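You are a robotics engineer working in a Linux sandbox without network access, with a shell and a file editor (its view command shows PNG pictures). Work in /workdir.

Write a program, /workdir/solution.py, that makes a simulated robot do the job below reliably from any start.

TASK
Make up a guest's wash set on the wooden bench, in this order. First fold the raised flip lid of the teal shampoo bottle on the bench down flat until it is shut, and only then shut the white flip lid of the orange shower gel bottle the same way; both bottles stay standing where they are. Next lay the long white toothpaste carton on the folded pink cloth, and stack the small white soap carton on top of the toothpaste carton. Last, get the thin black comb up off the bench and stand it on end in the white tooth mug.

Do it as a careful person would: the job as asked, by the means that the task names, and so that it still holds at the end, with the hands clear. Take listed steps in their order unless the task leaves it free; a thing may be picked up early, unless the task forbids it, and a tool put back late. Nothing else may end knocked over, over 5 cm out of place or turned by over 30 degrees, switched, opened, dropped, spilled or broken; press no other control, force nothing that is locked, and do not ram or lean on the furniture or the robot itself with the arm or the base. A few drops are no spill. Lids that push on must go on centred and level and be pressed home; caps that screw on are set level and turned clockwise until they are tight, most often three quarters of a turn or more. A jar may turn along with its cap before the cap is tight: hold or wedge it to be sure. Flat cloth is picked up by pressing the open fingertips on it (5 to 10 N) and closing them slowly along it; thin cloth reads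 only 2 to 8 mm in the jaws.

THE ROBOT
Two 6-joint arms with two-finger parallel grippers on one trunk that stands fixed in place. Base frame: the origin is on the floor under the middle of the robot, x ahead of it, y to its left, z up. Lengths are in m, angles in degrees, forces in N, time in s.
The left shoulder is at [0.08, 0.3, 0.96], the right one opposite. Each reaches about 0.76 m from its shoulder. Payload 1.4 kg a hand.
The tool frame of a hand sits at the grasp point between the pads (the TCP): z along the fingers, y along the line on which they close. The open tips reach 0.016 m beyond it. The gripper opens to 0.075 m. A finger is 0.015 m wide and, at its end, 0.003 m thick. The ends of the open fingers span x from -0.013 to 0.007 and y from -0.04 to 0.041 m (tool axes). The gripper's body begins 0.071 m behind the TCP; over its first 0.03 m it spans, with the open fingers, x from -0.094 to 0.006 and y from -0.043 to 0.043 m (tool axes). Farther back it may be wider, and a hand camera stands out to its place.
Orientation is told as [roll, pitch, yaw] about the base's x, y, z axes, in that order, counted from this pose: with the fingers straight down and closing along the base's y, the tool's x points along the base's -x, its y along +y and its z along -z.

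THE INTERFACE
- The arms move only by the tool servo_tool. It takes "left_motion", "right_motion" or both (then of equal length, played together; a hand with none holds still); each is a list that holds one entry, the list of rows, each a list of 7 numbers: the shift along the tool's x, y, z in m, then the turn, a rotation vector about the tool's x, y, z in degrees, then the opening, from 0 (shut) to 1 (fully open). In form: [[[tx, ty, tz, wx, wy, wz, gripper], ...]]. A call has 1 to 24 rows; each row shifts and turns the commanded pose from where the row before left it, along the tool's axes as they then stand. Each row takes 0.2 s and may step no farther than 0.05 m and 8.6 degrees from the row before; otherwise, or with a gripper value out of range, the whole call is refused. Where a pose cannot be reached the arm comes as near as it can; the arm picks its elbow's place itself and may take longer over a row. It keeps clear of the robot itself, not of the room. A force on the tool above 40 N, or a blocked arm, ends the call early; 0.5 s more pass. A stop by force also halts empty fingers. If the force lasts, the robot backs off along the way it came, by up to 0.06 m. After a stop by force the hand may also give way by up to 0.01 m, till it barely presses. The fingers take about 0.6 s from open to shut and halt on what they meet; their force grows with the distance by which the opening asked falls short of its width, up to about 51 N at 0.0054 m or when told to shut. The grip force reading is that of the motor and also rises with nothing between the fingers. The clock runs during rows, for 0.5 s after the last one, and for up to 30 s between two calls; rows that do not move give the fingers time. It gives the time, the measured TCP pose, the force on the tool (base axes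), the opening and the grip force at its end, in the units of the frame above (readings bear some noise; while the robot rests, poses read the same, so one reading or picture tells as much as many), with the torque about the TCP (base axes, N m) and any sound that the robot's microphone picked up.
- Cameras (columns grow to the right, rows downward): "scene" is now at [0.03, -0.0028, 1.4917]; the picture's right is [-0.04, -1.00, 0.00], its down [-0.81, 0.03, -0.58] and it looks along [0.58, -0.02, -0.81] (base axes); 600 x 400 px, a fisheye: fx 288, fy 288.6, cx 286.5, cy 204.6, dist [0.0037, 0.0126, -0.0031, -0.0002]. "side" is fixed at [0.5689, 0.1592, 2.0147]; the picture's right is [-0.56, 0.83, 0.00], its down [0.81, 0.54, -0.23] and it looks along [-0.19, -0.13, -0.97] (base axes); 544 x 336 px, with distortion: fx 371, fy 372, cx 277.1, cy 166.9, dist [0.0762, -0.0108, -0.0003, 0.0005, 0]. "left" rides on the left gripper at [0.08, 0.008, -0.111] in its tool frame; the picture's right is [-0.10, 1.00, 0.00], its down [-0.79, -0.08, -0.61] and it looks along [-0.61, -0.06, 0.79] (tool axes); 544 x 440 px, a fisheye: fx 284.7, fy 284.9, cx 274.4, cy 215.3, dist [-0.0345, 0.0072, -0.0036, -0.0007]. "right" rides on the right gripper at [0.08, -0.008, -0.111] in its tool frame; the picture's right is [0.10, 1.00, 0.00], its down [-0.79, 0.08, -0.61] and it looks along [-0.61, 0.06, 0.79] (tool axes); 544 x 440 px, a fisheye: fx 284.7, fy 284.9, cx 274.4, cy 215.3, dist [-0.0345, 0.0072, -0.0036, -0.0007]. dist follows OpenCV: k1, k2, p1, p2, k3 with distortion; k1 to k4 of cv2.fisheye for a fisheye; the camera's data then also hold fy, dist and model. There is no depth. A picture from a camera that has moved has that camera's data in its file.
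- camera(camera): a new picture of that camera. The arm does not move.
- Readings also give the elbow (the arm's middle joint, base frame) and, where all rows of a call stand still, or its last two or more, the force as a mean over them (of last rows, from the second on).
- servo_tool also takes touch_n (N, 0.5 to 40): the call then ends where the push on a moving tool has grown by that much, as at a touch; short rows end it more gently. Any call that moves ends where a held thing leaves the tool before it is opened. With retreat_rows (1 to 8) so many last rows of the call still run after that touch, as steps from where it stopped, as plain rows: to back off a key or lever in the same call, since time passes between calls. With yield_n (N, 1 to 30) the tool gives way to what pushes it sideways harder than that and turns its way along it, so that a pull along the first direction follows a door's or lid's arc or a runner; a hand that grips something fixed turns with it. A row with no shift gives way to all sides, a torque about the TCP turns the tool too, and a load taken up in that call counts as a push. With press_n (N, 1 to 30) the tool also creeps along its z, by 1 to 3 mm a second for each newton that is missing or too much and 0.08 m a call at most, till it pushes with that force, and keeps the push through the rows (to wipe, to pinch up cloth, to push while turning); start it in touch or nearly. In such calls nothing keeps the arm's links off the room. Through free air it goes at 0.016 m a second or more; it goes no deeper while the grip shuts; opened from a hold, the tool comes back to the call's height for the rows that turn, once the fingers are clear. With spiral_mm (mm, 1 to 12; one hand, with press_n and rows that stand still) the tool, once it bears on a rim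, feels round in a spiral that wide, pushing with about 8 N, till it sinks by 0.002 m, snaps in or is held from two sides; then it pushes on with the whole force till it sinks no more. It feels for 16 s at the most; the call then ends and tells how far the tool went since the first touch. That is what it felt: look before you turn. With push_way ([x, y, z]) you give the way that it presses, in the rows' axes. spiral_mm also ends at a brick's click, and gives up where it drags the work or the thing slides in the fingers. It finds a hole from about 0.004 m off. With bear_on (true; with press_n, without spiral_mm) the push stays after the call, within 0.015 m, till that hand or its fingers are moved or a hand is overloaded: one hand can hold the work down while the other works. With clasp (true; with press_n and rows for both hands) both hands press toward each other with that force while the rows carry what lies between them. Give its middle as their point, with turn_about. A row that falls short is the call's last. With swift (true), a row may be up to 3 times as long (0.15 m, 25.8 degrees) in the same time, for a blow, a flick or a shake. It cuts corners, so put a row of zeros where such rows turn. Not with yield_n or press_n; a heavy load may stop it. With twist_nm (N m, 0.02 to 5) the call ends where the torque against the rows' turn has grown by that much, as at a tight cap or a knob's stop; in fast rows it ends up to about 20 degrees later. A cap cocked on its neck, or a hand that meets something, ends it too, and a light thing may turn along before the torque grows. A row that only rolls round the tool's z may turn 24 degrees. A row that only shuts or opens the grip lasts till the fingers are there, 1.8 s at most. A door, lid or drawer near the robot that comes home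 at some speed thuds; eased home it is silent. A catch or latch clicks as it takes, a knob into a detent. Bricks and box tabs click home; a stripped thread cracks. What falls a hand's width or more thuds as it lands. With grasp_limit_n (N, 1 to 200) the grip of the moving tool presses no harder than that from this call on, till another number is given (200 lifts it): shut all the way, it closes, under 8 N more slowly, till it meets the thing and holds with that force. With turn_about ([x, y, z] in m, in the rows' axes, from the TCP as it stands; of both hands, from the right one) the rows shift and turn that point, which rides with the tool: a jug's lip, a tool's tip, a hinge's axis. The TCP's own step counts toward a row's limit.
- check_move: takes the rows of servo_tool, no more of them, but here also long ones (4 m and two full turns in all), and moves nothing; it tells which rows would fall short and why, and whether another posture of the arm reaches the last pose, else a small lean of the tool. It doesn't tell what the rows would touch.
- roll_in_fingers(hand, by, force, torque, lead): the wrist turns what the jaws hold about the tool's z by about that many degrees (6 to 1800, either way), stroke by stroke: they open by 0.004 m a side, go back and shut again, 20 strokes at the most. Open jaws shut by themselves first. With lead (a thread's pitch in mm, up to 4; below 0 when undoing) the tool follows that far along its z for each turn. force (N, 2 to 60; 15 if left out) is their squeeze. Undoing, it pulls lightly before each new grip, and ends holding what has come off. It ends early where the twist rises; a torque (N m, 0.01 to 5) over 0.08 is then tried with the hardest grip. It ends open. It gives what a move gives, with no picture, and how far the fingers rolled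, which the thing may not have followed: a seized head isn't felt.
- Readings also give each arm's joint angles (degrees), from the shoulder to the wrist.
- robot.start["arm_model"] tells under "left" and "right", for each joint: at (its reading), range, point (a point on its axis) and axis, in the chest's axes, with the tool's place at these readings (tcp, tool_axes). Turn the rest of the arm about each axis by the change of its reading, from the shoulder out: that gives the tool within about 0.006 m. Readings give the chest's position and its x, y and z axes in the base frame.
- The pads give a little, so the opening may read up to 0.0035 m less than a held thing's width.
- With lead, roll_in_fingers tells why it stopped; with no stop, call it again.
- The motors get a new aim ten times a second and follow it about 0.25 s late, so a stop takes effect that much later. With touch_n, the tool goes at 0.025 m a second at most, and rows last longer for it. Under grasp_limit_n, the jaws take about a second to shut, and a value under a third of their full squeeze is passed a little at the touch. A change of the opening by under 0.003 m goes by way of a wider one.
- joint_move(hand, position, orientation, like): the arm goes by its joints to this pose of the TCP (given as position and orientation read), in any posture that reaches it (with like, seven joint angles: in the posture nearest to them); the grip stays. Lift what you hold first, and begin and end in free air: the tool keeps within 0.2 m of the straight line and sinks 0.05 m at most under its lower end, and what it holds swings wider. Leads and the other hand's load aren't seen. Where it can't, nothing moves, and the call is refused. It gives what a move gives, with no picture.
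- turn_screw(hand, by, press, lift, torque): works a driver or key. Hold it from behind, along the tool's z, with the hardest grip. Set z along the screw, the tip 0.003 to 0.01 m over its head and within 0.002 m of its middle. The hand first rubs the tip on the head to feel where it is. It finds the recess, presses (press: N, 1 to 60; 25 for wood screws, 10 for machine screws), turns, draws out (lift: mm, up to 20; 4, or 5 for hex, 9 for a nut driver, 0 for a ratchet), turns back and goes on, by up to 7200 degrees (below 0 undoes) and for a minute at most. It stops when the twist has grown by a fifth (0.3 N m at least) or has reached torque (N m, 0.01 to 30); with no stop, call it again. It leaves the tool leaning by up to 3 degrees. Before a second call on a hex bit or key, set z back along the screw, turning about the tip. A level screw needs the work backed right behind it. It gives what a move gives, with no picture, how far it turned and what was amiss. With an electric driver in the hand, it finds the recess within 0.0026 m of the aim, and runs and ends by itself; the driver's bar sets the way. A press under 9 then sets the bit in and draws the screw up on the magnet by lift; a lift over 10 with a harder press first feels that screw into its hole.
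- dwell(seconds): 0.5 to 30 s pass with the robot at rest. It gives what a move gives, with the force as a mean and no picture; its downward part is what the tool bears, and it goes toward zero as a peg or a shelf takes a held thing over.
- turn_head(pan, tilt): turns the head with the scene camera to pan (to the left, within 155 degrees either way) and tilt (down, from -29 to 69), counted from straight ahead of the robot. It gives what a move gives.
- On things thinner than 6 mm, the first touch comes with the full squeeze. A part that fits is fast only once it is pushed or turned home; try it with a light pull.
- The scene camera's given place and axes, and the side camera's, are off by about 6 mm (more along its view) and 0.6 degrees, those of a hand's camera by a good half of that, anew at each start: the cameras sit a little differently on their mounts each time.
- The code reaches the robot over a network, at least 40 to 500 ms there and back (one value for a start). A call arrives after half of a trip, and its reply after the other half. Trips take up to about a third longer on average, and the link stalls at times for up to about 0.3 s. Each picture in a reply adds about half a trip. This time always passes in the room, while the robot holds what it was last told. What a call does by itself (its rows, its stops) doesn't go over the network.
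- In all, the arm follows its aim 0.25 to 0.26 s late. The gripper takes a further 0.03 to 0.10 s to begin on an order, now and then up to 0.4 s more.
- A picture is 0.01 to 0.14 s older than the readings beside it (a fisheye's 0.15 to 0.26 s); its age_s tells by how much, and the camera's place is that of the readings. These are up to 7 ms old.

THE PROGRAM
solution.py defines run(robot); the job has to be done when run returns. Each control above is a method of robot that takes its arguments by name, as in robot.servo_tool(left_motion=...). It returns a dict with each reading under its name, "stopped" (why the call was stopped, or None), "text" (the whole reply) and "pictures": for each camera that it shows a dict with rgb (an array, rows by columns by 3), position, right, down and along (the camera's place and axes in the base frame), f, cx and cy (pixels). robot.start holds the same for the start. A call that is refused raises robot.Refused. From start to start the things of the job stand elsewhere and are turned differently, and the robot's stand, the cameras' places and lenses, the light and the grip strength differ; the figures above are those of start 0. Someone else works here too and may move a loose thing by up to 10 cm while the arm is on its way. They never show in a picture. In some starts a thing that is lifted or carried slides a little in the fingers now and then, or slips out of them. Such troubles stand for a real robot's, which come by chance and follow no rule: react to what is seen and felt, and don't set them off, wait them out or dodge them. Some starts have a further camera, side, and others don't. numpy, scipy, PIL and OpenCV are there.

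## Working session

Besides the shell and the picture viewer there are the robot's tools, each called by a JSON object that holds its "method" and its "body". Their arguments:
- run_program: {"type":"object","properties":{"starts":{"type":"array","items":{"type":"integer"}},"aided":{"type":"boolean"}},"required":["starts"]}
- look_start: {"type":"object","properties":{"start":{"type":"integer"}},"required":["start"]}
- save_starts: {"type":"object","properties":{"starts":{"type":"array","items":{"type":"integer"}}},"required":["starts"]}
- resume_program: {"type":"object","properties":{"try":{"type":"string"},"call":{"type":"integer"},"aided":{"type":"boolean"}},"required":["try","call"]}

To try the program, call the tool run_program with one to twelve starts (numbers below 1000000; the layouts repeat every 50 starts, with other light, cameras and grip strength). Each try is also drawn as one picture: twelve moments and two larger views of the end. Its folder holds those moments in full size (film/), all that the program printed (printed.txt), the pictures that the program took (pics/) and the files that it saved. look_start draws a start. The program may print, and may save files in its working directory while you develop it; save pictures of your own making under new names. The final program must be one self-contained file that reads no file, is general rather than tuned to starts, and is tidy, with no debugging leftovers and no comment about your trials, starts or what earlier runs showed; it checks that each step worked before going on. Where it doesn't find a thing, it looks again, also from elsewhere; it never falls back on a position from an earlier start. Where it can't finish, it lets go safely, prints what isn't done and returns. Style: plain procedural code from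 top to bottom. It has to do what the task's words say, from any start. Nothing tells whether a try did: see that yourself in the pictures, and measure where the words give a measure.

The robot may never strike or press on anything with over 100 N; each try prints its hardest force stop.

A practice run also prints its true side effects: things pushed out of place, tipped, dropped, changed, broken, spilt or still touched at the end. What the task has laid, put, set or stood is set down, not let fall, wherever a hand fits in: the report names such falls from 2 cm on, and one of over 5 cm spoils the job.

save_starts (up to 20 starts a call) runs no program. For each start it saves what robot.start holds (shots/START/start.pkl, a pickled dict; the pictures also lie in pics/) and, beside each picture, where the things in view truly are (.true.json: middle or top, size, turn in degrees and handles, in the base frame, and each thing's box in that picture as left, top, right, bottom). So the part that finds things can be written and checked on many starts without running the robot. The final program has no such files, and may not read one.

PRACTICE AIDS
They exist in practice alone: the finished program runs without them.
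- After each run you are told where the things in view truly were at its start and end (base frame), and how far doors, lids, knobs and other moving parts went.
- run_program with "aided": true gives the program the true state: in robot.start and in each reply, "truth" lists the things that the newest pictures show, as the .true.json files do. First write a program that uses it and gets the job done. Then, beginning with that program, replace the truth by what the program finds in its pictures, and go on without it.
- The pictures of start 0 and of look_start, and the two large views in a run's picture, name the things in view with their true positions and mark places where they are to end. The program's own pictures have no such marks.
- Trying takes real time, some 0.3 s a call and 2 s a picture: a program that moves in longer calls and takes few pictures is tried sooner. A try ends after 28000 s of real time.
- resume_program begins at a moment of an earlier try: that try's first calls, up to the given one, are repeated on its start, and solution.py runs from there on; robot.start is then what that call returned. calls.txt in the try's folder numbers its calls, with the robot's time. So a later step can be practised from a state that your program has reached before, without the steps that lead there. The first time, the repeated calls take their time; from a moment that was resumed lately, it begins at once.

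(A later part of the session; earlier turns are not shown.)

```bash
cd /workdir; wc -l src/*.py dev/*.py; cat src/a_model.py src/b_belief.py
```

```text
   214 src/a_model.py
   165 src/b_belief.py
   287 src/c_vision.py
   215 src/d_plan.py
   156 src/e_move.py
   299 src/f_task.py
  1336 dev/_all.py
    15 dev/base0.py
    47 dev/cam0.py
    33 dev/dbg.py
    42 dev/exp2.py
    30 dev/exp3.py
    30 dev/exp4.py
    42 dev/exp5.py
    21 dev/exp_head.py
   127 dev/gt.py
    41 dev/k.py
    26 dev/kin0.py
     4 dev/load.py
    36 dev/mv0.py
     7 dev/t1.py
    14 dev/t10.py
     7 dev/t11.py
    16 dev/t12.py
    14 dev/t13.py
     7 dev/t14.py
    28 dev/t2.py
    19 dev/t3.py
    10 dev/t4.py
    26 dev/t5.py
    17 dev/t6.py
    41 dev/t7.py
     4 dev/t8.py
    19 dev/t9.py
     9 dev/u1.py
     9 dev/u2.py
    10 dev/u3.py
    40 dev/u4.py
    16 dev/u5.py
    30 dev/u6.py
    45 dev/vis0.py
  3554 total
"""Make up a guest's wash set: shut two flip lids, stack two cartons on the cloth, stand the comb in the mug.

The outlines of the things in the pictures feed one Kalman filter, which holds where the things are and how
far the arms and cameras lie from their readings. Grasps and paths are chosen against that model of the bench.
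Poses are 4 x 4 matrices in the base frame; lengths are in metres and angles in radians.
"""
import copy
import itertools

import cv2
import numpy as np
from scipy.spatial import ConvexHull
from scipy.spatial.transform import Rotation

HANDS = ("left", "right")
DEG = np.pi / 180
BENCH_TOP = 0.85
FULL_GAP = 0.075
X, Y, Z = 0, 1, 2


# ---------------------------------------------------------------- poses

def shift(x=0.0, y=0.0, z=0.0):
    offset = np.stack(np.broadcast_arrays(x, y, z), -1)
    pose = np.tile(np.eye(4), offset.shape[:-1] + (1, 1))
    pose[..., :3, 3] = offset
    return pose


def turn(axis, angle):
    i, j = (axis + 1) % 3, (axis + 2) % 3
    pose = np.tile(np.eye(4), np.shape(angle) + (1, 1))
    pose[..., i, i] = pose[..., j, j] = np.cos(angle)
    pose[..., j, i], pose[..., i, j] = np.sin(angle), -np.sin(angle)
    return pose


def inverse(pose):
    return np.linalg.inv(pose)


def placed(pose, points):
    return points @ np.swapaxes(pose[..., :3, :3], -1, -2) + pose[..., None, :3, 3]


def length(vectors):
    return np.sqrt(np.einsum("...i,...i", vectors, vectors))


def unit(vectors):
    return vectors / (length(vectors)[..., None] + 1e-12)


def heading(pose):
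    return np.arctan2(pose[..., 1, 0], pose[..., 0, 0])


def difference(start, end):
    """The shift and the rotation vector from one pose to another, in the axes of the first."""
    step = inverse(start) @ end
    return step[..., :3, 3], Rotation.from_matrix(step[..., :3, :3]).as_rotvec()


def combinations(*values):
    return np.array(list(itertools.product(*values)), float).T


DOWN = turn(Y, np.pi)


# ---------------------------------------------------------------- the arms' geometry

SHOULDER = {"left": shift(0.06, 0.3, 0.96), "right": shift(0.06, -0.3, 0.96)}
OFFSET, UPPER_ARM, FOREARM, WRIST = 0.02, 0.264, 0.2523, 0.0738
JOINTS = ((shift(), Z), (shift(x=OFFSET), Y), (shift(z=UPPER_ARM), Y), (shift(z=FOREARM), Y),
          (shift(z=WRIST), X), (shift(), Z))
FLANGE = shift(0.044, 0.0, 0.1668)
LOWEST = np.array([-140, -88, 18, -74, -88, -118]) * DEG
HIGHEST = np.array([140, 118, 161, 101.7, 88, 118]) * DEG
PARKED = {"left": np.array([70, 0, 85, 85, 0, 0]) * DEG, "right": np.array([-70, 0, 85, 85, 0, 0]) * DEG}


def links(hand, joints):
    """The frames of the six links, then that of the tool."""
    frames, frame = [], SHOULDER[hand]
    for i, (offset, axis) in enumerate(JOINTS):
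        frame = frame @ offset @ turn(axis, joints[..., i])
        frames.append(frame)
    return frames + [frame @ FLANGE]


def joints_for(hand, pose):
    """The joint angles for a tool pose; one that lies too far gives a straight elbow."""
    wrist = inverse(SHOULDER[hand]) @ pose @ inverse(FLANGE)
    azimuth = np.arctan2(wrist[..., 1, 3], wrist[..., 0, 3])
    wrist = turn(Z, -azimuth) @ wrist
    pitch = np.arctan2(wrist[..., 0, 2], wrist[..., 2, 2]) % (2 * np.pi)
    yaw = -np.arcsin(np.clip(wrist[..., 1, 2], -1, 1))
    roll = heading(turn(X, -yaw) @ turn(Y, -pitch) @ wrist)
    out = wrist[..., 0, 3] - OFFSET - WRIST * np.sin(pitch)
    up = wrist[..., 2, 3] - WRIST * np.cos(pitch)
    bend = np.clip((out ** 2 + up ** 2 - UPPER_ARM ** 2 - FOREARM ** 2) / (2 * UPPER_ARM * FOREARM), -1, 1)
    elbow = np.arccos(bend)
    shoulder = np.arctan2(out, up) - np.arctan2(FOREARM * np.sin(elbow), UPPER_ARM + FOREARM * bend)
    return np.stack([azimuth, shoulder, elbow, pitch - shoulder - elbow, yaw, roll], -1)


def joint_room(joints):
    return np.minimum(joints - LOWEST, HIGHEST - joints).min(-1)


def joint_twists(hand, joints):
    """What a unit turn of each joint does to the tool: rows of (shift at the base's origin, turn)."""
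    frames = links(hand, joints)
    axes = np.stack([frame[..., :3, axis] for frame, (_, axis) in zip(frames, JOINTS)], -2)
    origins = np.stack([frame[..., :3, 3] for frame in frames[:6]], -2)
    return np.concatenate([np.cross(origins, axes), axes], -1)


def weight_levers(hand, joints):
    """The lever of the hand's weight about each joint, which is what makes the joint sag."""
    twists = joint_twists(hand, joints)
    middle = placed(links(hand, joints)[-1], np.array([[-0.044, 0.0, -0.11]]))
    return -(twists[..., :3] + np.cross(twists[..., 3:], middle))[..., Z]


# ---------------------------------------------------------------- shapes, as convex solids

def block(xs, ys, zs):
    return combinations(xs, ys, zs).T


def box(size_x, size_y, height, corner=0.0):
    xs, ys, inset = np.array([-size_x, size_x]) / 2, np.array([-size_y, size_y]) / 2, np.array([corner, -corner])
    return np.concatenate([block(xs, ys + inset, (0, height)), block(xs + inset, ys, (0, height))])


def drum(*rings):
    """Points on level rings, each given as (height, radius along x, radius along y, squareness)."""
    angles = np.arange(24) * np.pi / 12
    circle = np.stack([np.cos(angles), np.sin(angles)], -1)
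    return np.concatenate([np.c_[np.sign(circle) * abs(circle) ** (2 / power) * [along_x, along_y], np.full(24, z)]
                           for z, along_x, along_y, power in rings])


def solid(points, colour=None, radius=0.0):
    """The hull of some points grown by a radius: its planes, its edges in short pieces, and points all over it."""
    points = np.array(points, float)
    ball = unit(block(*[(-1, 0, 1)] * 3))
    hull = ConvexHull((points[:, None] + radius * ball).reshape(-1, 3) if radius else points)
    ends, faces = [], []
    for face, corner in itertools.product(range(len(hull.simplices)), range(3)):
        other = hull.neighbors[face, corner]
        if colour and other > face and not np.allclose(hull.equations[face], hull.equations[other], atol=1e-6):
            a, b = hull.points[np.delete(hull.simplices[face], corner)]
            marks = np.linspace(a, b, 2 + int(length(b - a) / 0.02))
            ends += list(zip(marks, marks[1:]))
            faces += [hull.equations[[face, other]]] * (len(marks) - 1)
    between = np.linspace(points[:, None], points[None], 16).reshape(-1, 3)
    skin = np.concatenate([np.unique(points, axis=0),
                           between[np.unique(np.round(between / 0.018), axis=0, return_index=True)[1]]])
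    middle = (hull.min_bound + hull.max_bound) / 2
    return {"colour": colour, "radius": radius, "planes": np.unique(hull.equations.round(5), axis=0),
            "ends": np.array(ends), "faces": np.array(faces), "skin": skin,
            "middle": middle, "size": length(hull.points - middle).max()}


SHAMPOO, GEL, CLOTH, MUG = "shampoo bottle", "shower gel bottle", "pink cloth", "tooth mug"
PASTE, SOAP, COMB, BENCH = "toothpaste carton", "soap carton", "comb", "bench"
THINGS = (SHAMPOO, GEL, CLOTH, MUG, COMB, PASTE, SOAP)

# A thing's own frame lies in the middle of its foot. A bottle's hinge is on its -x side.
SIZE = {SHAMPOO: (0.044, 0.076, 0.196), GEL: (0.042, 0.068, 0.177), CLOTH: (0.161, 0.168, 0.02),
        MUG: (0.057, 0.057, 0.1), PASTE: (0.185, 0.042, 0.038), SOAP: (0.092, 0.062, 0.034),
        COMB: (0.175, 0.04, 0.004)}
CAP_RADIUS = {SHAMPOO: 0.0203, GEL: 0.0197}
SHAPES = {
    SHAMPOO: [solid(drum((0.0, 0.019, 0.035, 2.6), (0.006, 0.022, 0.0374, 2.6), (0.14, 0.022, 0.0374, 2.6),
                         (0.15, 0.021, 0.0345, 2.5), (0.16, 0.0195, 0.028, 2.3), (0.172, 0.018, 0.02, 2)), "teal"),
              solid(drum((0.17, 0.0195, 0.0195, 2), (0.181, 0.0203, 0.0203, 2), (0.196, 0.0203, 0.0203, 2)), "teal")],
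    GEL: [solid(drum((0.0, 0.018, 0.031, 2.6), (0.006, 0.021, 0.0337, 2.6), (0.035, 0.021, 0.0337, 2.6),
                     (0.073, 0.02, 0.03, 2.6)), "orange"),
          solid(drum((0.07, 0.02, 0.03, 2.6), (0.105, 0.021, 0.0337, 2.6), (0.12, 0.021, 0.0333, 2.6),
                     (0.13, 0.02, 0.0303, 2.5), (0.15, 0.018, 0.0207, 2.1), (0.162, 0.0165, 0.0165, 2)), "orange"),
          solid(drum((0.162, 0.0197, 0.0197, 2), (0.177, 0.0197, 0.0197, 2)), "bright")],
    CLOTH: [solid(box(0.156, 0.163, 0.017), "pink")],
    MUG: [solid(drum((0.0, 0.0285, 0.0285, 2), (0.1, 0.035, 0.035, 2)), "white")],
    PASTE: [solid(box(*SIZE[PASTE]), "white")],
    SOAP: [solid(box(0.0905, 0.0605, 0.0335, corner=0.003), "white")],
    COMB: [solid(box(*SIZE[COMB]), "black")],
    BENCH: [solid(block((0.0, 0.5), (-0.55, 0.55), (-0.03, 0.0)), "wood")],
}
LIDS = {name: solid(drum((0.0, radius, radius, 2), (0.009, radius, radius, 2)) + [radius, 0, 0], colour)
        for (name, radius), colour in zip(CAP_RADIUS.items(), ("teal", "bright"))}
HINGES = {name: shift(-radius, 0.0, SIZE[name][Z]) for name, radius in CAP_RADIUS.items()}
LID_OPEN = 110 * DEG

FINGERTIP = np.array([[0.006, 0, 0.016], [0.005, 0.002, 0.016], [-0.005, 0, 0.016], [-0.005, 0.002, 0.016],
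                      [0.007, 0, 0.01], [0.007, 0.003, 0.01], [-0.009, 0, 0.012],
                      [0.007, 0, -0.012], [0.007, 0.007, -0.012], [-0.027, 0, -0.012], [-0.027, 0.005, -0.012]])
FINGER_ROOT = np.concatenate([FINGERTIP[-4:], [[0.007, 0, -0.06], [0.007, 0.023, -0.06], [0.007, 0.023, -0.048],
                                               [-0.056, 0, -0.052], [-0.056, 0.02, -0.052], [-0.06, 0, -0.06]]])
FINGERS = [(side, solid(points * [1, side, 1], colour))
           for side in (-1, 1) for points, colour in ((FINGERTIP, "dark"), (FINGER_ROOT, None))]
LINK_SHAPES = [(1, solid([[0, 0, 0], [0, 0, UPPER_ARM]], radius=0.055)),
               (2, solid([[0, 0, 0], [-0.04, 0, 0.06], [0, 0, FOREARM]], radius=0.045)),
               (3, solid([[0, 0, 0], [-0.055, 0, 0.02], [-0.06, 0, WRIST], [0, 0, WRIST]], radius=0.038)),
               (6, solid([[-0.044, 0, -0.17], [-0.044, 0, -0.11]], radius=0.033)),
               (6, solid(block((-0.094, 0.006), (-0.043, 0.043), (-0.085, -0.06)))),
               (6, solid([[0.088, -0.008, -0.122], [0.088, 0.008, -0.122], [0.0, 0, -0.125]], radius=0.022))]
TRUNK = solid(block((-0.2, 0.1), (-0.18, 0.18), (0.0, 1.4)))


# ---------------------------------------------------------------- what the robot believes

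# A body has seven unknowns: its shift, its turn, and how much wider than its shape it looks.
# An arm has eighteen: for each joint a fixed error, a sag under weight, and play that changes as it moves.
BODIES = THINGS + (BENCH, "scene", "left", "right", "left fingers", "right fingers")
SLOTS = {name: 7 * i + np.arange(7) for i, name in enumerate(BODIES)}
ARM_SLOTS = {hand: 7 * len(BODIES) + 18 * i + np.arange(18) for i, hand in enumerate(HANDS)}
UNKNOWNS = 7 * len(BODIES) + 36
JOINT_PLAY = 0.25 * DEG
SAG = np.array([1e-4, 0.015, 0.02, 0.08, 0.15, 1e-4])
ROUGHNESS = {CLOTH: 0.004, SHAMPOO: 0.0004, GEL: 0.0006, COMB: 0.0003}
SHADED_FOOT = 0.0012

# How unsure a pose is: shifts along and turns about the axes of the base, or of the hand that holds the thing.
JUST_FOUND = (0.012, 0.012, 0.0005, 0.3 * DEG, 0.3 * DEG, 8 * DEG)
DISTURBED = (0.012, 0.012, 0.005, 5 * DEG, 5 * DEG, 8 * DEG)
SET_DOWN = (0.005, 0.005, 0.004, 2 * DEG, 2 * DEG, 3 * DEG)
IN_FINGERS = (0.008, 0.0015, 0.008, 2 * DEG, 6 * DEG, 2 * DEG)

belief = {}
arms = {}
cameras = {}
terrain = {}


def read_pose(reply, hand):
    roll, pitch, yaw = np.radians(reply[hand + "_orientation"])
    return shift(*reply[hand + "_position"]) @ turn(Z, yaw) @ turn(Y, pitch) @ turn(X, roll) @ DOWN


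def read_camera(picture):
    pose = shift(*picture["position"])
    pose[:3, :3] = Rotation.from_matrix(np.array([picture[key] for key in ("right", "down", "along")]).T).as_matrix()
    return pose


def put(name, pose, doubt, holder=None):
    """Take a body to be at this pose, in the base frame or a hand's, and forget what was known of its place."""
    slots = SLOTS[name][:6]
    belief["pose"][name], belief["holder"][name] = pose.copy(), holder
    belief["cov"][slots, :] = belief["cov"][:, slots] = 0
    belief["cov"][slots, slots] = np.square(doubt)


def blur(name, distance, angle):
    slots = SLOTS[name][:6]
    belief["cov"][slots, slots] += np.square([distance] * 3 + [angle] * 3)


def begin(start):
    belief.update(pose={}, holder={}, lid={SHAMPOO: LID_OPEN, GEL: LID_OPEN}, missing=set(THINGS), handled=set(),
                  wider=dict.fromkeys(BODIES, 0.0), joint={hand: np.zeros(18) for hand in HANDS},
                  cov=np.eye(UNKNOWNS) * 0.0007 ** 2)
    terrain.update(height=np.zeros(TERRAIN_GRID.shape[:2]), views=[])
    cameras["scene"] = {"mount": read_camera(start["pictures"]["scene"]), "tints": 0}
    put("scene", cameras["scene"]["mount"], [0.006] * 3 + [0.6 * DEG] * 3)
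    for hand in HANDS:
        pose = read_pose(start, hand)
        joints = joints_for(hand, pose)
        arms[hand] = {"joints": joints, "aim": joints, "droop": np.zeros(6), "way": np.zeros(6),
                      "opening": 1.0, "gap": start[hand + "_finger_gap"]}
        cameras[hand] = {"mount": inverse(pose) @ read_camera(start["pictures"][hand]), "tints": 0}
        put(hand, cameras[hand]["mount"], [0.0035] * 3 + [0.4 * DEG] * 3, hand)
        put(hand + " fingers", shift(), [0.001, 0.0002, 0.001] + [0.1 * DEG] * 3, hand)
        slots = ARM_SLOTS[hand]
        belief["cov"][slots, slots] = np.square(np.r_[[1.5 * DEG] * 6, SAG, [JOINT_PLAY] * 6])


def joint_error(hand, joints):
    fixed, sag, play = belief["joint"][hand].reshape(3, 6)
    return fixed + sag * weight_levers(hand, joints) + play


def true_joints(hand):
    return arms[hand]["joints"] + joint_error(hand, arms[hand]["joints"])


def tool(hand):
    return links(hand, true_joints(hand))[-1]


def pose_of(name):
    holder = belief["holder"][name]
    return tool(holder) @ belief["pose"][name] if holder else belief["pose"][name]


def held_by(hand):
    return next((name for name in THINGS if belief["holder"].get(name) == hand), None)


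def note_joints(hand, pose):
    """Take in a new reading of the tool's pose. What was known of the play fades as the joints turn."""
    joints = joints_for(hand, pose)
    kept = np.exp(-abs(joints - arms[hand]["joints"]).max() / 0.6)
    slots = ARM_SLOTS[hand][12:]
    belief["joint"][hand][12:] *= kept
    belief["cov"][slots, :] *= kept
    belief["cov"][:, slots] *= kept
    belief["cov"][slots, slots] += (1 - kept ** 2) * JOINT_PLAY ** 2
    arms[hand]["joints"] = joints


def twists_of(name):
    """How a body moves with each unknown: a column of (shift at the base's origin, turn) for each."""
    twists, holder = np.zeros((6, UNKNOWNS)), belief["holder"][name]
    axes = tool(holder)[:3, :3] if holder else np.eye(3)
    twists[:3, SLOTS[name][:3]] = axes
    twists[:, SLOTS[name][3:6]] = np.r_[np.cross(pose_of(name)[:3, 3], axes.T).T, axes]
    if holder:
        by_joint = joint_twists(holder, true_joints(holder)).T
        levers = weight_levers(holder, arms[holder]["joints"])
        twists[:, ARM_SLOTS[holder]] = np.c_[by_joint, by_joint * levers, by_joint]
    return twists


def correct(change):
    for name, pose in belief["pose"].items():
        part = change[SLOTS[name]]
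        pose[:3, 3] += part[:3]
        pose[:3, :3] = Rotation.from_rotvec(part[3:6]).as_matrix() @ pose[:3, :3]
        belief["wider"][name] += part[6]
    for hand in HANDS:
        belief["joint"][hand] += change[ARM_SLOTS[hand]]


def thing_solids(leave_out=()):
    """The things whose place is known, as (owner, solid, pose)."""
    items = []
    for name in THINGS:
        if name in belief["pose"] and name not in leave_out:
            pose = pose_of(name)
            items += [(name, part, pose) for part in SHAPES[name]]
            if name in LIDS:
                items.append((name, LIDS[name], pose @ HINGES[name] @ turn(Y, -belief["lid"][name])))
    return items


def finger_solids(hand, pose, gap):
    return [(hand + " fingers", part, pose @ shift(y=side * gap / 2)) for side, part in FINGERS]


def link_solids(hand, frames):
    return [(hand + " arm", part, frames[link]) for link, part in LINK_SHAPES]


def robot_solids(camera):
    """The parts of the robot that can stand in a camera's view."""
    items = []
    for hand in HANDS:
        parts = link_solids(hand, links(hand, true_joints(hand)))
        items += parts[:-1] if hand == camera else parts
        items += finger_solids(hand, pose_of(hand + " fingers"), arms[hand]["gap"])
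    return items


def lies_over(name, point, margin=0.0):
    local = placed(inverse(pose_of(name)), point[None])[0]
    return bool(np.all(abs(local[:2]) < np.array(SIZE[name][:2]) / 2 + margin))


def surface_under(point):
    on_cloth = CLOTH in belief["pose"] and lies_over(CLOTH, point)
    return BENCH_TOP + SIZE[CLOTH][Z] * on_cloth
```

```bash
cd /workdir; cat src/c_vision.py
```

```text
# ---------------------------------------------------------------- pictures

WOOD_TINT = np.array([0.195, -0.28])
TERRAIN_GRID = np.dstack(np.meshgrid(np.arange(0.25, 1.0, 0.01), np.arange(-0.6, 0.6, 0.01), BENCH_TOP, indexing="ij"))

# The colours that a thing shows at some heights above its foot.
COLUMNS = {SHAMPOO: ((0.0, "not wood"), (0.06, "not wood"), (0.12, "teal"), (0.16, "teal")),
           GEL: ((0.0, "not wood"), (0.05, "not wood"), (0.1, "orange"), (0.135, "orange")),
           CLOTH: ((0.005, "pink"), (0.015, "pink")),
           MUG: ((0.0, "white"), (0.033, "white"), (0.066, "white"), (0.1, "white")),
           PASTE: ((0.0, "white"), (0.019, "white"), (0.038, "printed")),
           SOAP: ((0.0, "white"), (0.017, "white"), (0.034, "printed")),
           COMB: ((0.002, "black"),)}


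def ramp(value, low, high):
    return np.clip((value - low) / (high - low), 0, 1)


def colour_maps(camera, rgb):
    """How much each pixel looks like each colour, with the camera's cast judged by the grey room and the wood."""
    logs = np.log(cv2.GaussianBlur(rgb, (0, 0), 0.7) + 6)
    tint, light = logs[..., [0, 2]] - logs[..., [1]], logs.mean(2)
    counts = np.histogram2d(*tint[light > np.log(35)].T, bins=160, range=[[-0.8, 0.8]] * 2)[0]
    cameras[camera]["tints"] = tints = cameras[camera]["tints"] + cv2.GaussianBlur(counts, (0, 0), 2.5) + 1e-3
    paired = (np.sqrt(tints) * np.roll(tints, -np.round(WOOD_TINT * 100).astype(int), (0, 1)))[50:110, 50:110]
    tint -= (np.array(np.unravel_index(paired.argmax(), paired.shape)) - 29.5) / 100
    warm = tint @ WOOD_TINT / (WOOD_TINT @ WOOD_TINT)
    rosy = tint @ [-WOOD_TINT[1], WOOD_TINT[0]] / (WOOD_TINT @ WOOD_TINT)
    wood = ramp(warm, 0.35, 0.75) * ramp(warm, 2.2, 1.6) * ramp(abs(rosy), 0.7, 0.4)
    lit_wood = light[(wood > 0.9) & (warm > 0.8)]
    light -= np.percentile(lit_wood if lit_wood.size > 500 else light, 70)
    plain = ramp(warm, 0.85, 0.5) * ramp(rosy, 0.7, 0.35)
    teal = ramp(warm, -0.4, -1.2) * ramp(rosy, -0.4, -0.9)
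    bright = plain * ramp(light, -0.6, -0.15)
    maps = {"wood": wood, "not wood": 1 - wood, "pink": ramp(rosy, 0.35, 0.8), "bright": bright,
            "white": np.maximum(plain * ramp(light, -1.2, -0.7), teal), "printed": np.maximum(bright, teal),
            "dark": plain * ramp(light, -0.2, -0.7), "black": ramp(warm, 0.98, 0.68) * ramp(light, 0.2, -0.1),
            "teal": np.maximum(teal, 0.45 * bright), "orange": np.maximum(ramp(warm, 1.4, 2.2), 0.45 * bright)}
    seam = cv2.getStructuringElement(cv2.MORPH_ELLIPSE, (5, 5))
    maps = {colour: cv2.morphologyEx(image.astype(np.float32), cv2.MORPH_CLOSE, seam) for colour, image in maps.items()}
    return dict(maps, light=light.astype(np.float32))


def view_of(camera, picture):
    pose = read_camera(picture)
    if camera in HANDS:
        note_joints(camera, pose @ inverse(cameras[camera]["mount"]))
    elif not np.allclose(pose, cameras[camera]["mount"], atol=0.002):
        moved = pose @ inverse(cameras[camera]["mount"]) @ belief["pose"][camera]
        put(camera, moved, [0.005] * 3 + [0.5 * DEG] * 3)
        cameras[camera]["mount"] = pose
    rgb = picture["rgb"].astype(np.float32)
    return {"camera": camera, "lens": picture, "rgb": rgb, "maps": colour_maps(camera, rgb)}


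def project(view, eye, points):
    """The pixels of points through a fisheye lens at the pose eye, and whether they lie in the picture."""
    lens, local = view["lens"], (points - eye[:3, 3]) @ eye[:3, :3]
    angle = np.arctan2(length(local[..., :2]), local[..., Z])
    bent = angle * np.polyval(list(lens["dist"])[::-1] + [1], angle ** 2)
    pixels = unit(local[..., :2]) * bent[..., None] * [lens["f"], lens["fy"]] + [lens["cx"], lens["cy"]]
    inside = np.all((pixels > 4) & (pixels < np.array(view["rgb"].shape[1::-1]) - 5), -1)
    return pixels, inside & (angle < 57 * DEG)


def sample(image, pixels):
    return cv2.remap(image, pixels.astype(np.float32), None, cv2.INTER_LINEAR, borderMode=cv2.BORDER_REPLICATE)


def crosses(part, pose, origin, points, margin, beyond):
    """Whether the sight lines from an origin to points, or on beyond them, pass through a solid grown by a margin."""
    origin, rays = (origin - pose[:3, 3]) @ pose[:3, :3], (points - origin) @ pose[:3, :3]
    margin, beyond = np.broadcast_to(margin, rays.shape[:-1]), np.broadcast_to(beyond, rays.shape[:-1])
    middle = part["middle"] - origin
    hit = middle @ middle - (unit(rays) @ middle) ** 2 < (part["size"] + 2 * abs(margin)) ** 2
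    normals = part["planes"][:, :3].T
    slopes = rays[hit] @ normals + 1e-12
    meets = (margin[hit][:, None] - origin @ normals - part["planes"][:, 3]) / slopes
    enter, leave = np.where(slopes < 0, meets, 0).max(1, initial=0), np.where(slopes > 0, meets, 9).min(1, initial=9)
    hit[hit] = (enter < leave) & ((enter < 1) | beyond[hit])
    return hit


def covered(origin, points, items, margin, beyond=False):
    hits = [crosses(part, pose, origin, points, margin, beyond) for _, part, pose in items]
    return np.any(hits + [np.zeros(points.shape[:-1], bool)], 0)


def silhouette(part, pose, origin):
    """Points on a solid's outline as seen from an origin, about a degree apart, with the way outward at each."""
    facing = part["faces"] @ inverse(pose) @ np.r_[origin, 1] > 0
    a, b = placed(pose, part["ends"][facing[:, 0] != facing[:, 1]].swapaxes(0, 1))
    spans = length(np.cross(unit(a - origin), unit(b - origin))) + 1e-9
    spacing = min(0.02, spans.sum() / 40 + 1e-3)
    marks = np.arange(spacing / 2, spans.sum(), spacing)
    edge = np.searchsorted(np.cumsum(spans), marks)
    points = b[edge] + (a - b)[edge] * ((np.cumsum(spans)[edge] - marks) / spans[edge])[:, None]
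    outward = unit(np.cross((b - a)[edge], points - origin))
    middle = placed(pose, part["middle"][None])
    return points, outward * np.sign(((points - middle) * outward).sum(1))[:, None]


def outlines(view):
    """The points on the bodies' outlines that a picture ought to show."""
    camera = view["camera"]
    eye = pose_of(camera)
    items = thing_solids() + robot_solids(camera) + [(BENCH, SHAPES[BENCH][0], pose_of(BENCH))]
    shown = [(owner, part["colour"], *silhouette(part, pose, eye[:3, 3])) for owner, part, pose in items
             if owner in THINGS + (BENCH, camera + " fingers") and part["colour"]]
    owners, colours = (np.concatenate([np.full(len(entry[2]), entry[i]) for entry in shown]) for i in (0, 1))
    points, outward = (np.concatenate([entry[i] for entry in shown]) for i in (2, 3))
    keep = project(view, eye, points)[1]
    keep &= (owners != BENCH) | (placed(inverse(pose_of(BENCH)), points)[:, X] < 1e-4)
    for owner, part, pose in items:
        if owner not in (BENCH, CLOTH):
            own = owners == owner
            keep &= ~crosses(part, pose, eye[:3, 3], points, np.where(own, -0.0004, 0.003), own)
    return owners[keep], colours[keep], points[keep], outward[keep]


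def find_edges(view, colours, pixels, normals, reach):
    """How far along its normal, within reach, each outline point's colour ends, and whether it does."""
    def across(image, where, steps):
        line = pixels[where, None] + normals[where, None] * steps[..., None]
        sideways = normals[where, None, ::-1] * [1, -1]
        return sum(sample(image, line + k * sideways) for k in (-1.5, 0, 1.5)) / 3

    steps = np.arange(-int(reach.max()) - 4, int(reach.max()) + 5)
    profiles = np.zeros((len(pixels), len(steps)))
    for colour in set(colours):
        profiles[colours == colour] = across(view["maps"][colour], colours == colour, steps)
    fall = sum(np.roll(profiles, k, 1) - np.roll(profiles, -k, 1) for k in (1, 2, 3)) / 3
    nearness = abs(steps) / (reach[:, None] + 1)
    best = np.argmax(fall * np.exp(-nearness ** 2 / 2) * (nearness <= 1), 1)
    offsets, fine = steps[best].astype(float), np.linspace(-2.5, 2.5, 11)
    for _ in range(2):
        shades = across(view["rgb"], slice(None), offsets[:, None] + fine)
        change = shades[:, -1:] - shades[:, :1]
        outside = ((shades - shades[:, :1]) * change).sum(2) / (length(change) ** 2 + 1e-6)
        offsets += 2.5 - np.trapezoid(np.clip(outside, 0, 1), fine, axis=1)
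    return offsets, (fall[np.arange(len(best)), best] > 0.28) & (length(change[:, 0]) > 10)


def fit(view):
    """Correct the belief by a picture. Gives, for each body, how many outline points match and how many should."""
    camera, information, total = view["camera"], np.linalg.inv(belief["cov"]), np.zeros(UNKNOWNS)
    for widest in (40, 28, 18, 11, 7, 4, 3):
        owners, colours, points, outward = outlines(view)
        if not len(points):
            return dict.fromkeys(BODIES, (0, 0))
        eye = pose_of(camera)
        pixels = project(view, eye, points)[0]
        along, away = (project(view, eye, points + 1e-5 * way)[0] - pixels
                       for way in (unit(np.cross(outward, points - eye[:3, 3])), outward))
        normals = unit(along[:, ::-1] * [1, -1])
        scale = (normals * away).sum(1) / 1e-5
        normals, scale = normals * np.sign(scale)[:, None], abs(scale)
        slopes, wider, rough = np.zeros((len(points), UNKNOWNS)), np.zeros(len(points)), np.zeros(len(points))
        for name in set(owners):
            own = owners == name
            slopes[own] = np.c_[outward[own], np.cross(points[own], outward[own])] @ (twists_of(name) - twists_of(camera))
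            slopes[own, SLOTS[name][6]] = 1
            at_foot = placed(inverse(pose_of(name)), points[own])[:, Z] < 0.004
            wider[own] = belief["wider"][name]
            rough[own] = ROUGHNESS.get(name, 0.0) + SHADED_FOOT * (at_foot & (colours[own] == "white"))
        slopes, wider, rough = slopes * scale[:, None], wider * scale, rough * scale
        reach = np.clip(3 * np.sqrt(((slopes @ belief["cov"]) * slopes).sum(1)), 3, widest) + 2 * rough
        offsets, found = find_edges(view, colours, pixels + normals * wider[:, None], normals, reach)
        scatter, change = np.maximum(reach / 5, 0.7) + rough, np.zeros(UNKNOWNS)
        for _ in range(6):
            weights = found / (scatter ** 2 + (offsets - slopes @ change) ** 2) / 4
            curvature = information + slopes.T @ (slopes * weights[:, None])
            change = np.linalg.solve(curvature, slopes.T @ (weights * offsets) - information @ total)
        total += change
        correct(change)
    belief["cov"] = np.linalg.inv(curvature)
    matched = found & (abs(offsets - slopes @ change) < 1.2 + 0.0004 * scale + 1.5 * rough)
    return {name: (int(matched[owners == name].sum()), int((owners == name).sum())) for name in BODIES}


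def search(view, name, xs, ys):
    """The likeliest poses, within these ranges of x and y, at which a thing could stand in a picture."""
    cell, eye = 0.004, pose_of(view["camera"])
    grid = np.dstack(np.meshgrid(np.arange(*xs, cell), np.arange(*ys, cell), BENCH_TOP, indexing="ij"))
    others = thing_solids((name, CLOTH)) + robot_solids(view["camera"])
    if name != CLOTH and CLOTH in belief["pose"]:
        on_cloth = np.all(abs(placed(inverse(pose_of(CLOTH)), grid)[..., :2]) < np.array(SIZE[CLOTH][:2]) / 2, -1)
        grid[on_cloth, Z] += SIZE[CLOTH][Z] / 2
    filled, seen = np.ones(grid.shape[:2]), np.zeros(grid.shape[:2])
    for height, colour in COLUMNS[name]:
        points = grid + [0, 0, height]
        pixels, clear = project(view, eye, points)
        clear[clear] = ~covered(eye[:3, 3], points[clear], others, 0.004, beyond=True)
        filled = np.minimum(filled, np.where(clear, sample(view["maps"][colour], pixels), 1))
        seen += clear / len(COLUMNS[name])
    evidence = (filled - 0.5) * np.where(filled > 0.5, seen, 1) * (grid[..., X] > pose_of(BENCH)[X, 3])
    marks = np.arange(-34, 35) * cell
    patch = np.dstack(np.meshgrid(marks, marks, 0, indexing="ij"))
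    yaws = np.zeros(1) if name in (SHAMPOO, GEL, MUG) else np.arange(-90, 90, 6) * DEG
    scores = []
    for yaw in yaws:
        local = abs(placed(turn(Z, -yaw), patch)[..., :2]) - np.array(SIZE[name][:2]) / 2
        ends, sides = (local[..., X] > 0) & (local[..., Y] < 0), (local[..., X] < 0) & (local[..., Y] > 0)
        inside, near = local.max(-1) < -0.002, (local.max(-1) > 0.003) & (local.max(-1) < 0.015)
        kernel = inside / inside.sum() - sum((rim & near) / (rim & near).sum() for rim in (ends, sides)) / 2
        scores.append(cv2.filter2D(evidence, -1, kernel, borderType=cv2.BORDER_CONSTANT))
    scores, poses = np.array(scores), []
    while len(poses) < 3 and scores.max() > 0.45:
        k, i, j = np.unravel_index(scores.argmax(), scores.shape)
        poses.append(shift(*grid[i, j, :2], surface_under(grid[i, j]) if name != CLOTH else BENCH_TOP) @ turn(Z, yaws[k]))
        scores[:, length(grid - grid[i, j]) < 0.035] = 0
    return poses


def find_bench(view):
    xs = np.arange(0.2, 0.8, 0.003)
    grid = np.dstack(np.meshgrid(xs, np.arange(-0.3, 0.3, 0.005), BENCH_TOP - 0.03, indexing="ij"))
    wood = sample(view["maps"]["wood"], project(view, pose_of(view["camera"]), grid)[0]).mean(1)
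    rise = np.convolve(wood, [1] * 5 + [-1] * 5, "same")
    put(BENCH, shift(xs[rise.argmax()], 0, BENCH_TOP), (0.01, 1e-4, 0.0003, 0.02 * DEG, 0.02 * DEG, 2 * DEG))


def merit(tally):
    return sum(matched - 0.4 * expected for matched, expected in tally.values())


def take_in(view, target=None):
    """Fit a picture, seeking anew each thing that is missing or doesn't match. Gives the things that it confirms."""
    for name in belief["pose"]:
        if name in THINGS and belief["holder"][name]:
            put(name, belief["pose"][name], IN_FINGERS, belief["holder"][name])
        elif name in THINGS:
            blur(name, 0.0001, 0.05 * DEG)
    prior = copy.deepcopy(belief)
    tally = fit(view)
    for name in THINGS:
        matched, expected = tally[name]
        if name in belief["missing"]:
            poses = search(view, name, (0.25, 0.88), (-0.62, 0.62))
        elif belief["holder"][name] or expected < 15 or matched > (0.9 if name == target else 0.6) * expected:
            continue
        else:
            x, y = pose_of(name)[:2, 3]
            poses = [pose_of(name)] + search(view, name, (x - 0.22, x + 0.22), (y - 0.22, y + 0.22))
        for pose in poses:
            best = copy.deepcopy(belief)
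            belief.update(copy.deepcopy(prior))
            put(name, pose, DISTURBED if name in belief["handled"] else JUST_FOUND)
            start = copy.deepcopy(belief)
            trial = fit(view)
            if confirmed(trial, name) and merit(trial) > merit(tally) + 3 + 0.08 * trial[name][1]:
                prior, tally = start, trial
            else:
                belief.update(best)
    if merit(tally) <= 0:
        belief.update(prior)
        return set()
    seen = {name for name in THINGS if confirmed(tally, name)}
    belief["missing"] -= seen
    belief["missing"] |= {name for name in THINGS if tally[name][1] >= 25 and tally[name][0] < 0.25 * tally[name][1]
                          and not belief["holder"][name]}
    return seen


def confirmed(tally, name):
    matched, expected = tally[name]
    return matched >= max(10, 0.5 * expected)


def map_clutter(views):
    """The height of whatever else stands on the bench: all that no picture shows to be bare or a known thing."""
    levels = np.arange(0.005, 0.26, 0.02)
    filled, seen = np.ones((len(levels),) + TERRAIN_GRID.shape[:2], bool), False
    for view, eye, robot_parts in views:
        for level, height in enumerate(levels):
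            points = TERRAIN_GRID + [0, 0, height]
            pixels, clear = project(view, eye, points)
            clear[clear] = ~covered(eye[:3, 3], points[clear], robot_parts, 0.01)
            explained = covered(eye[:3, 3], points, thing_solids(), 0.01, beyond=True)
            filled[level] &= ~(clear & (explained | (sample(view["maps"]["wood"], pixels) > 0.5)))
            seen = seen | (clear & (level == 0))
    standing = seen & (TERRAIN_GRID[..., X] > pose_of(BENCH)[X, 3] + 0.02)
    height = (np.cumprod(filled, 0).sum(0) * 0.02 * standing).astype(np.float32)
    terrain["height"] = cv2.dilate(cv2.erode(height, np.ones((3, 3))), np.ones((5, 5)))
```

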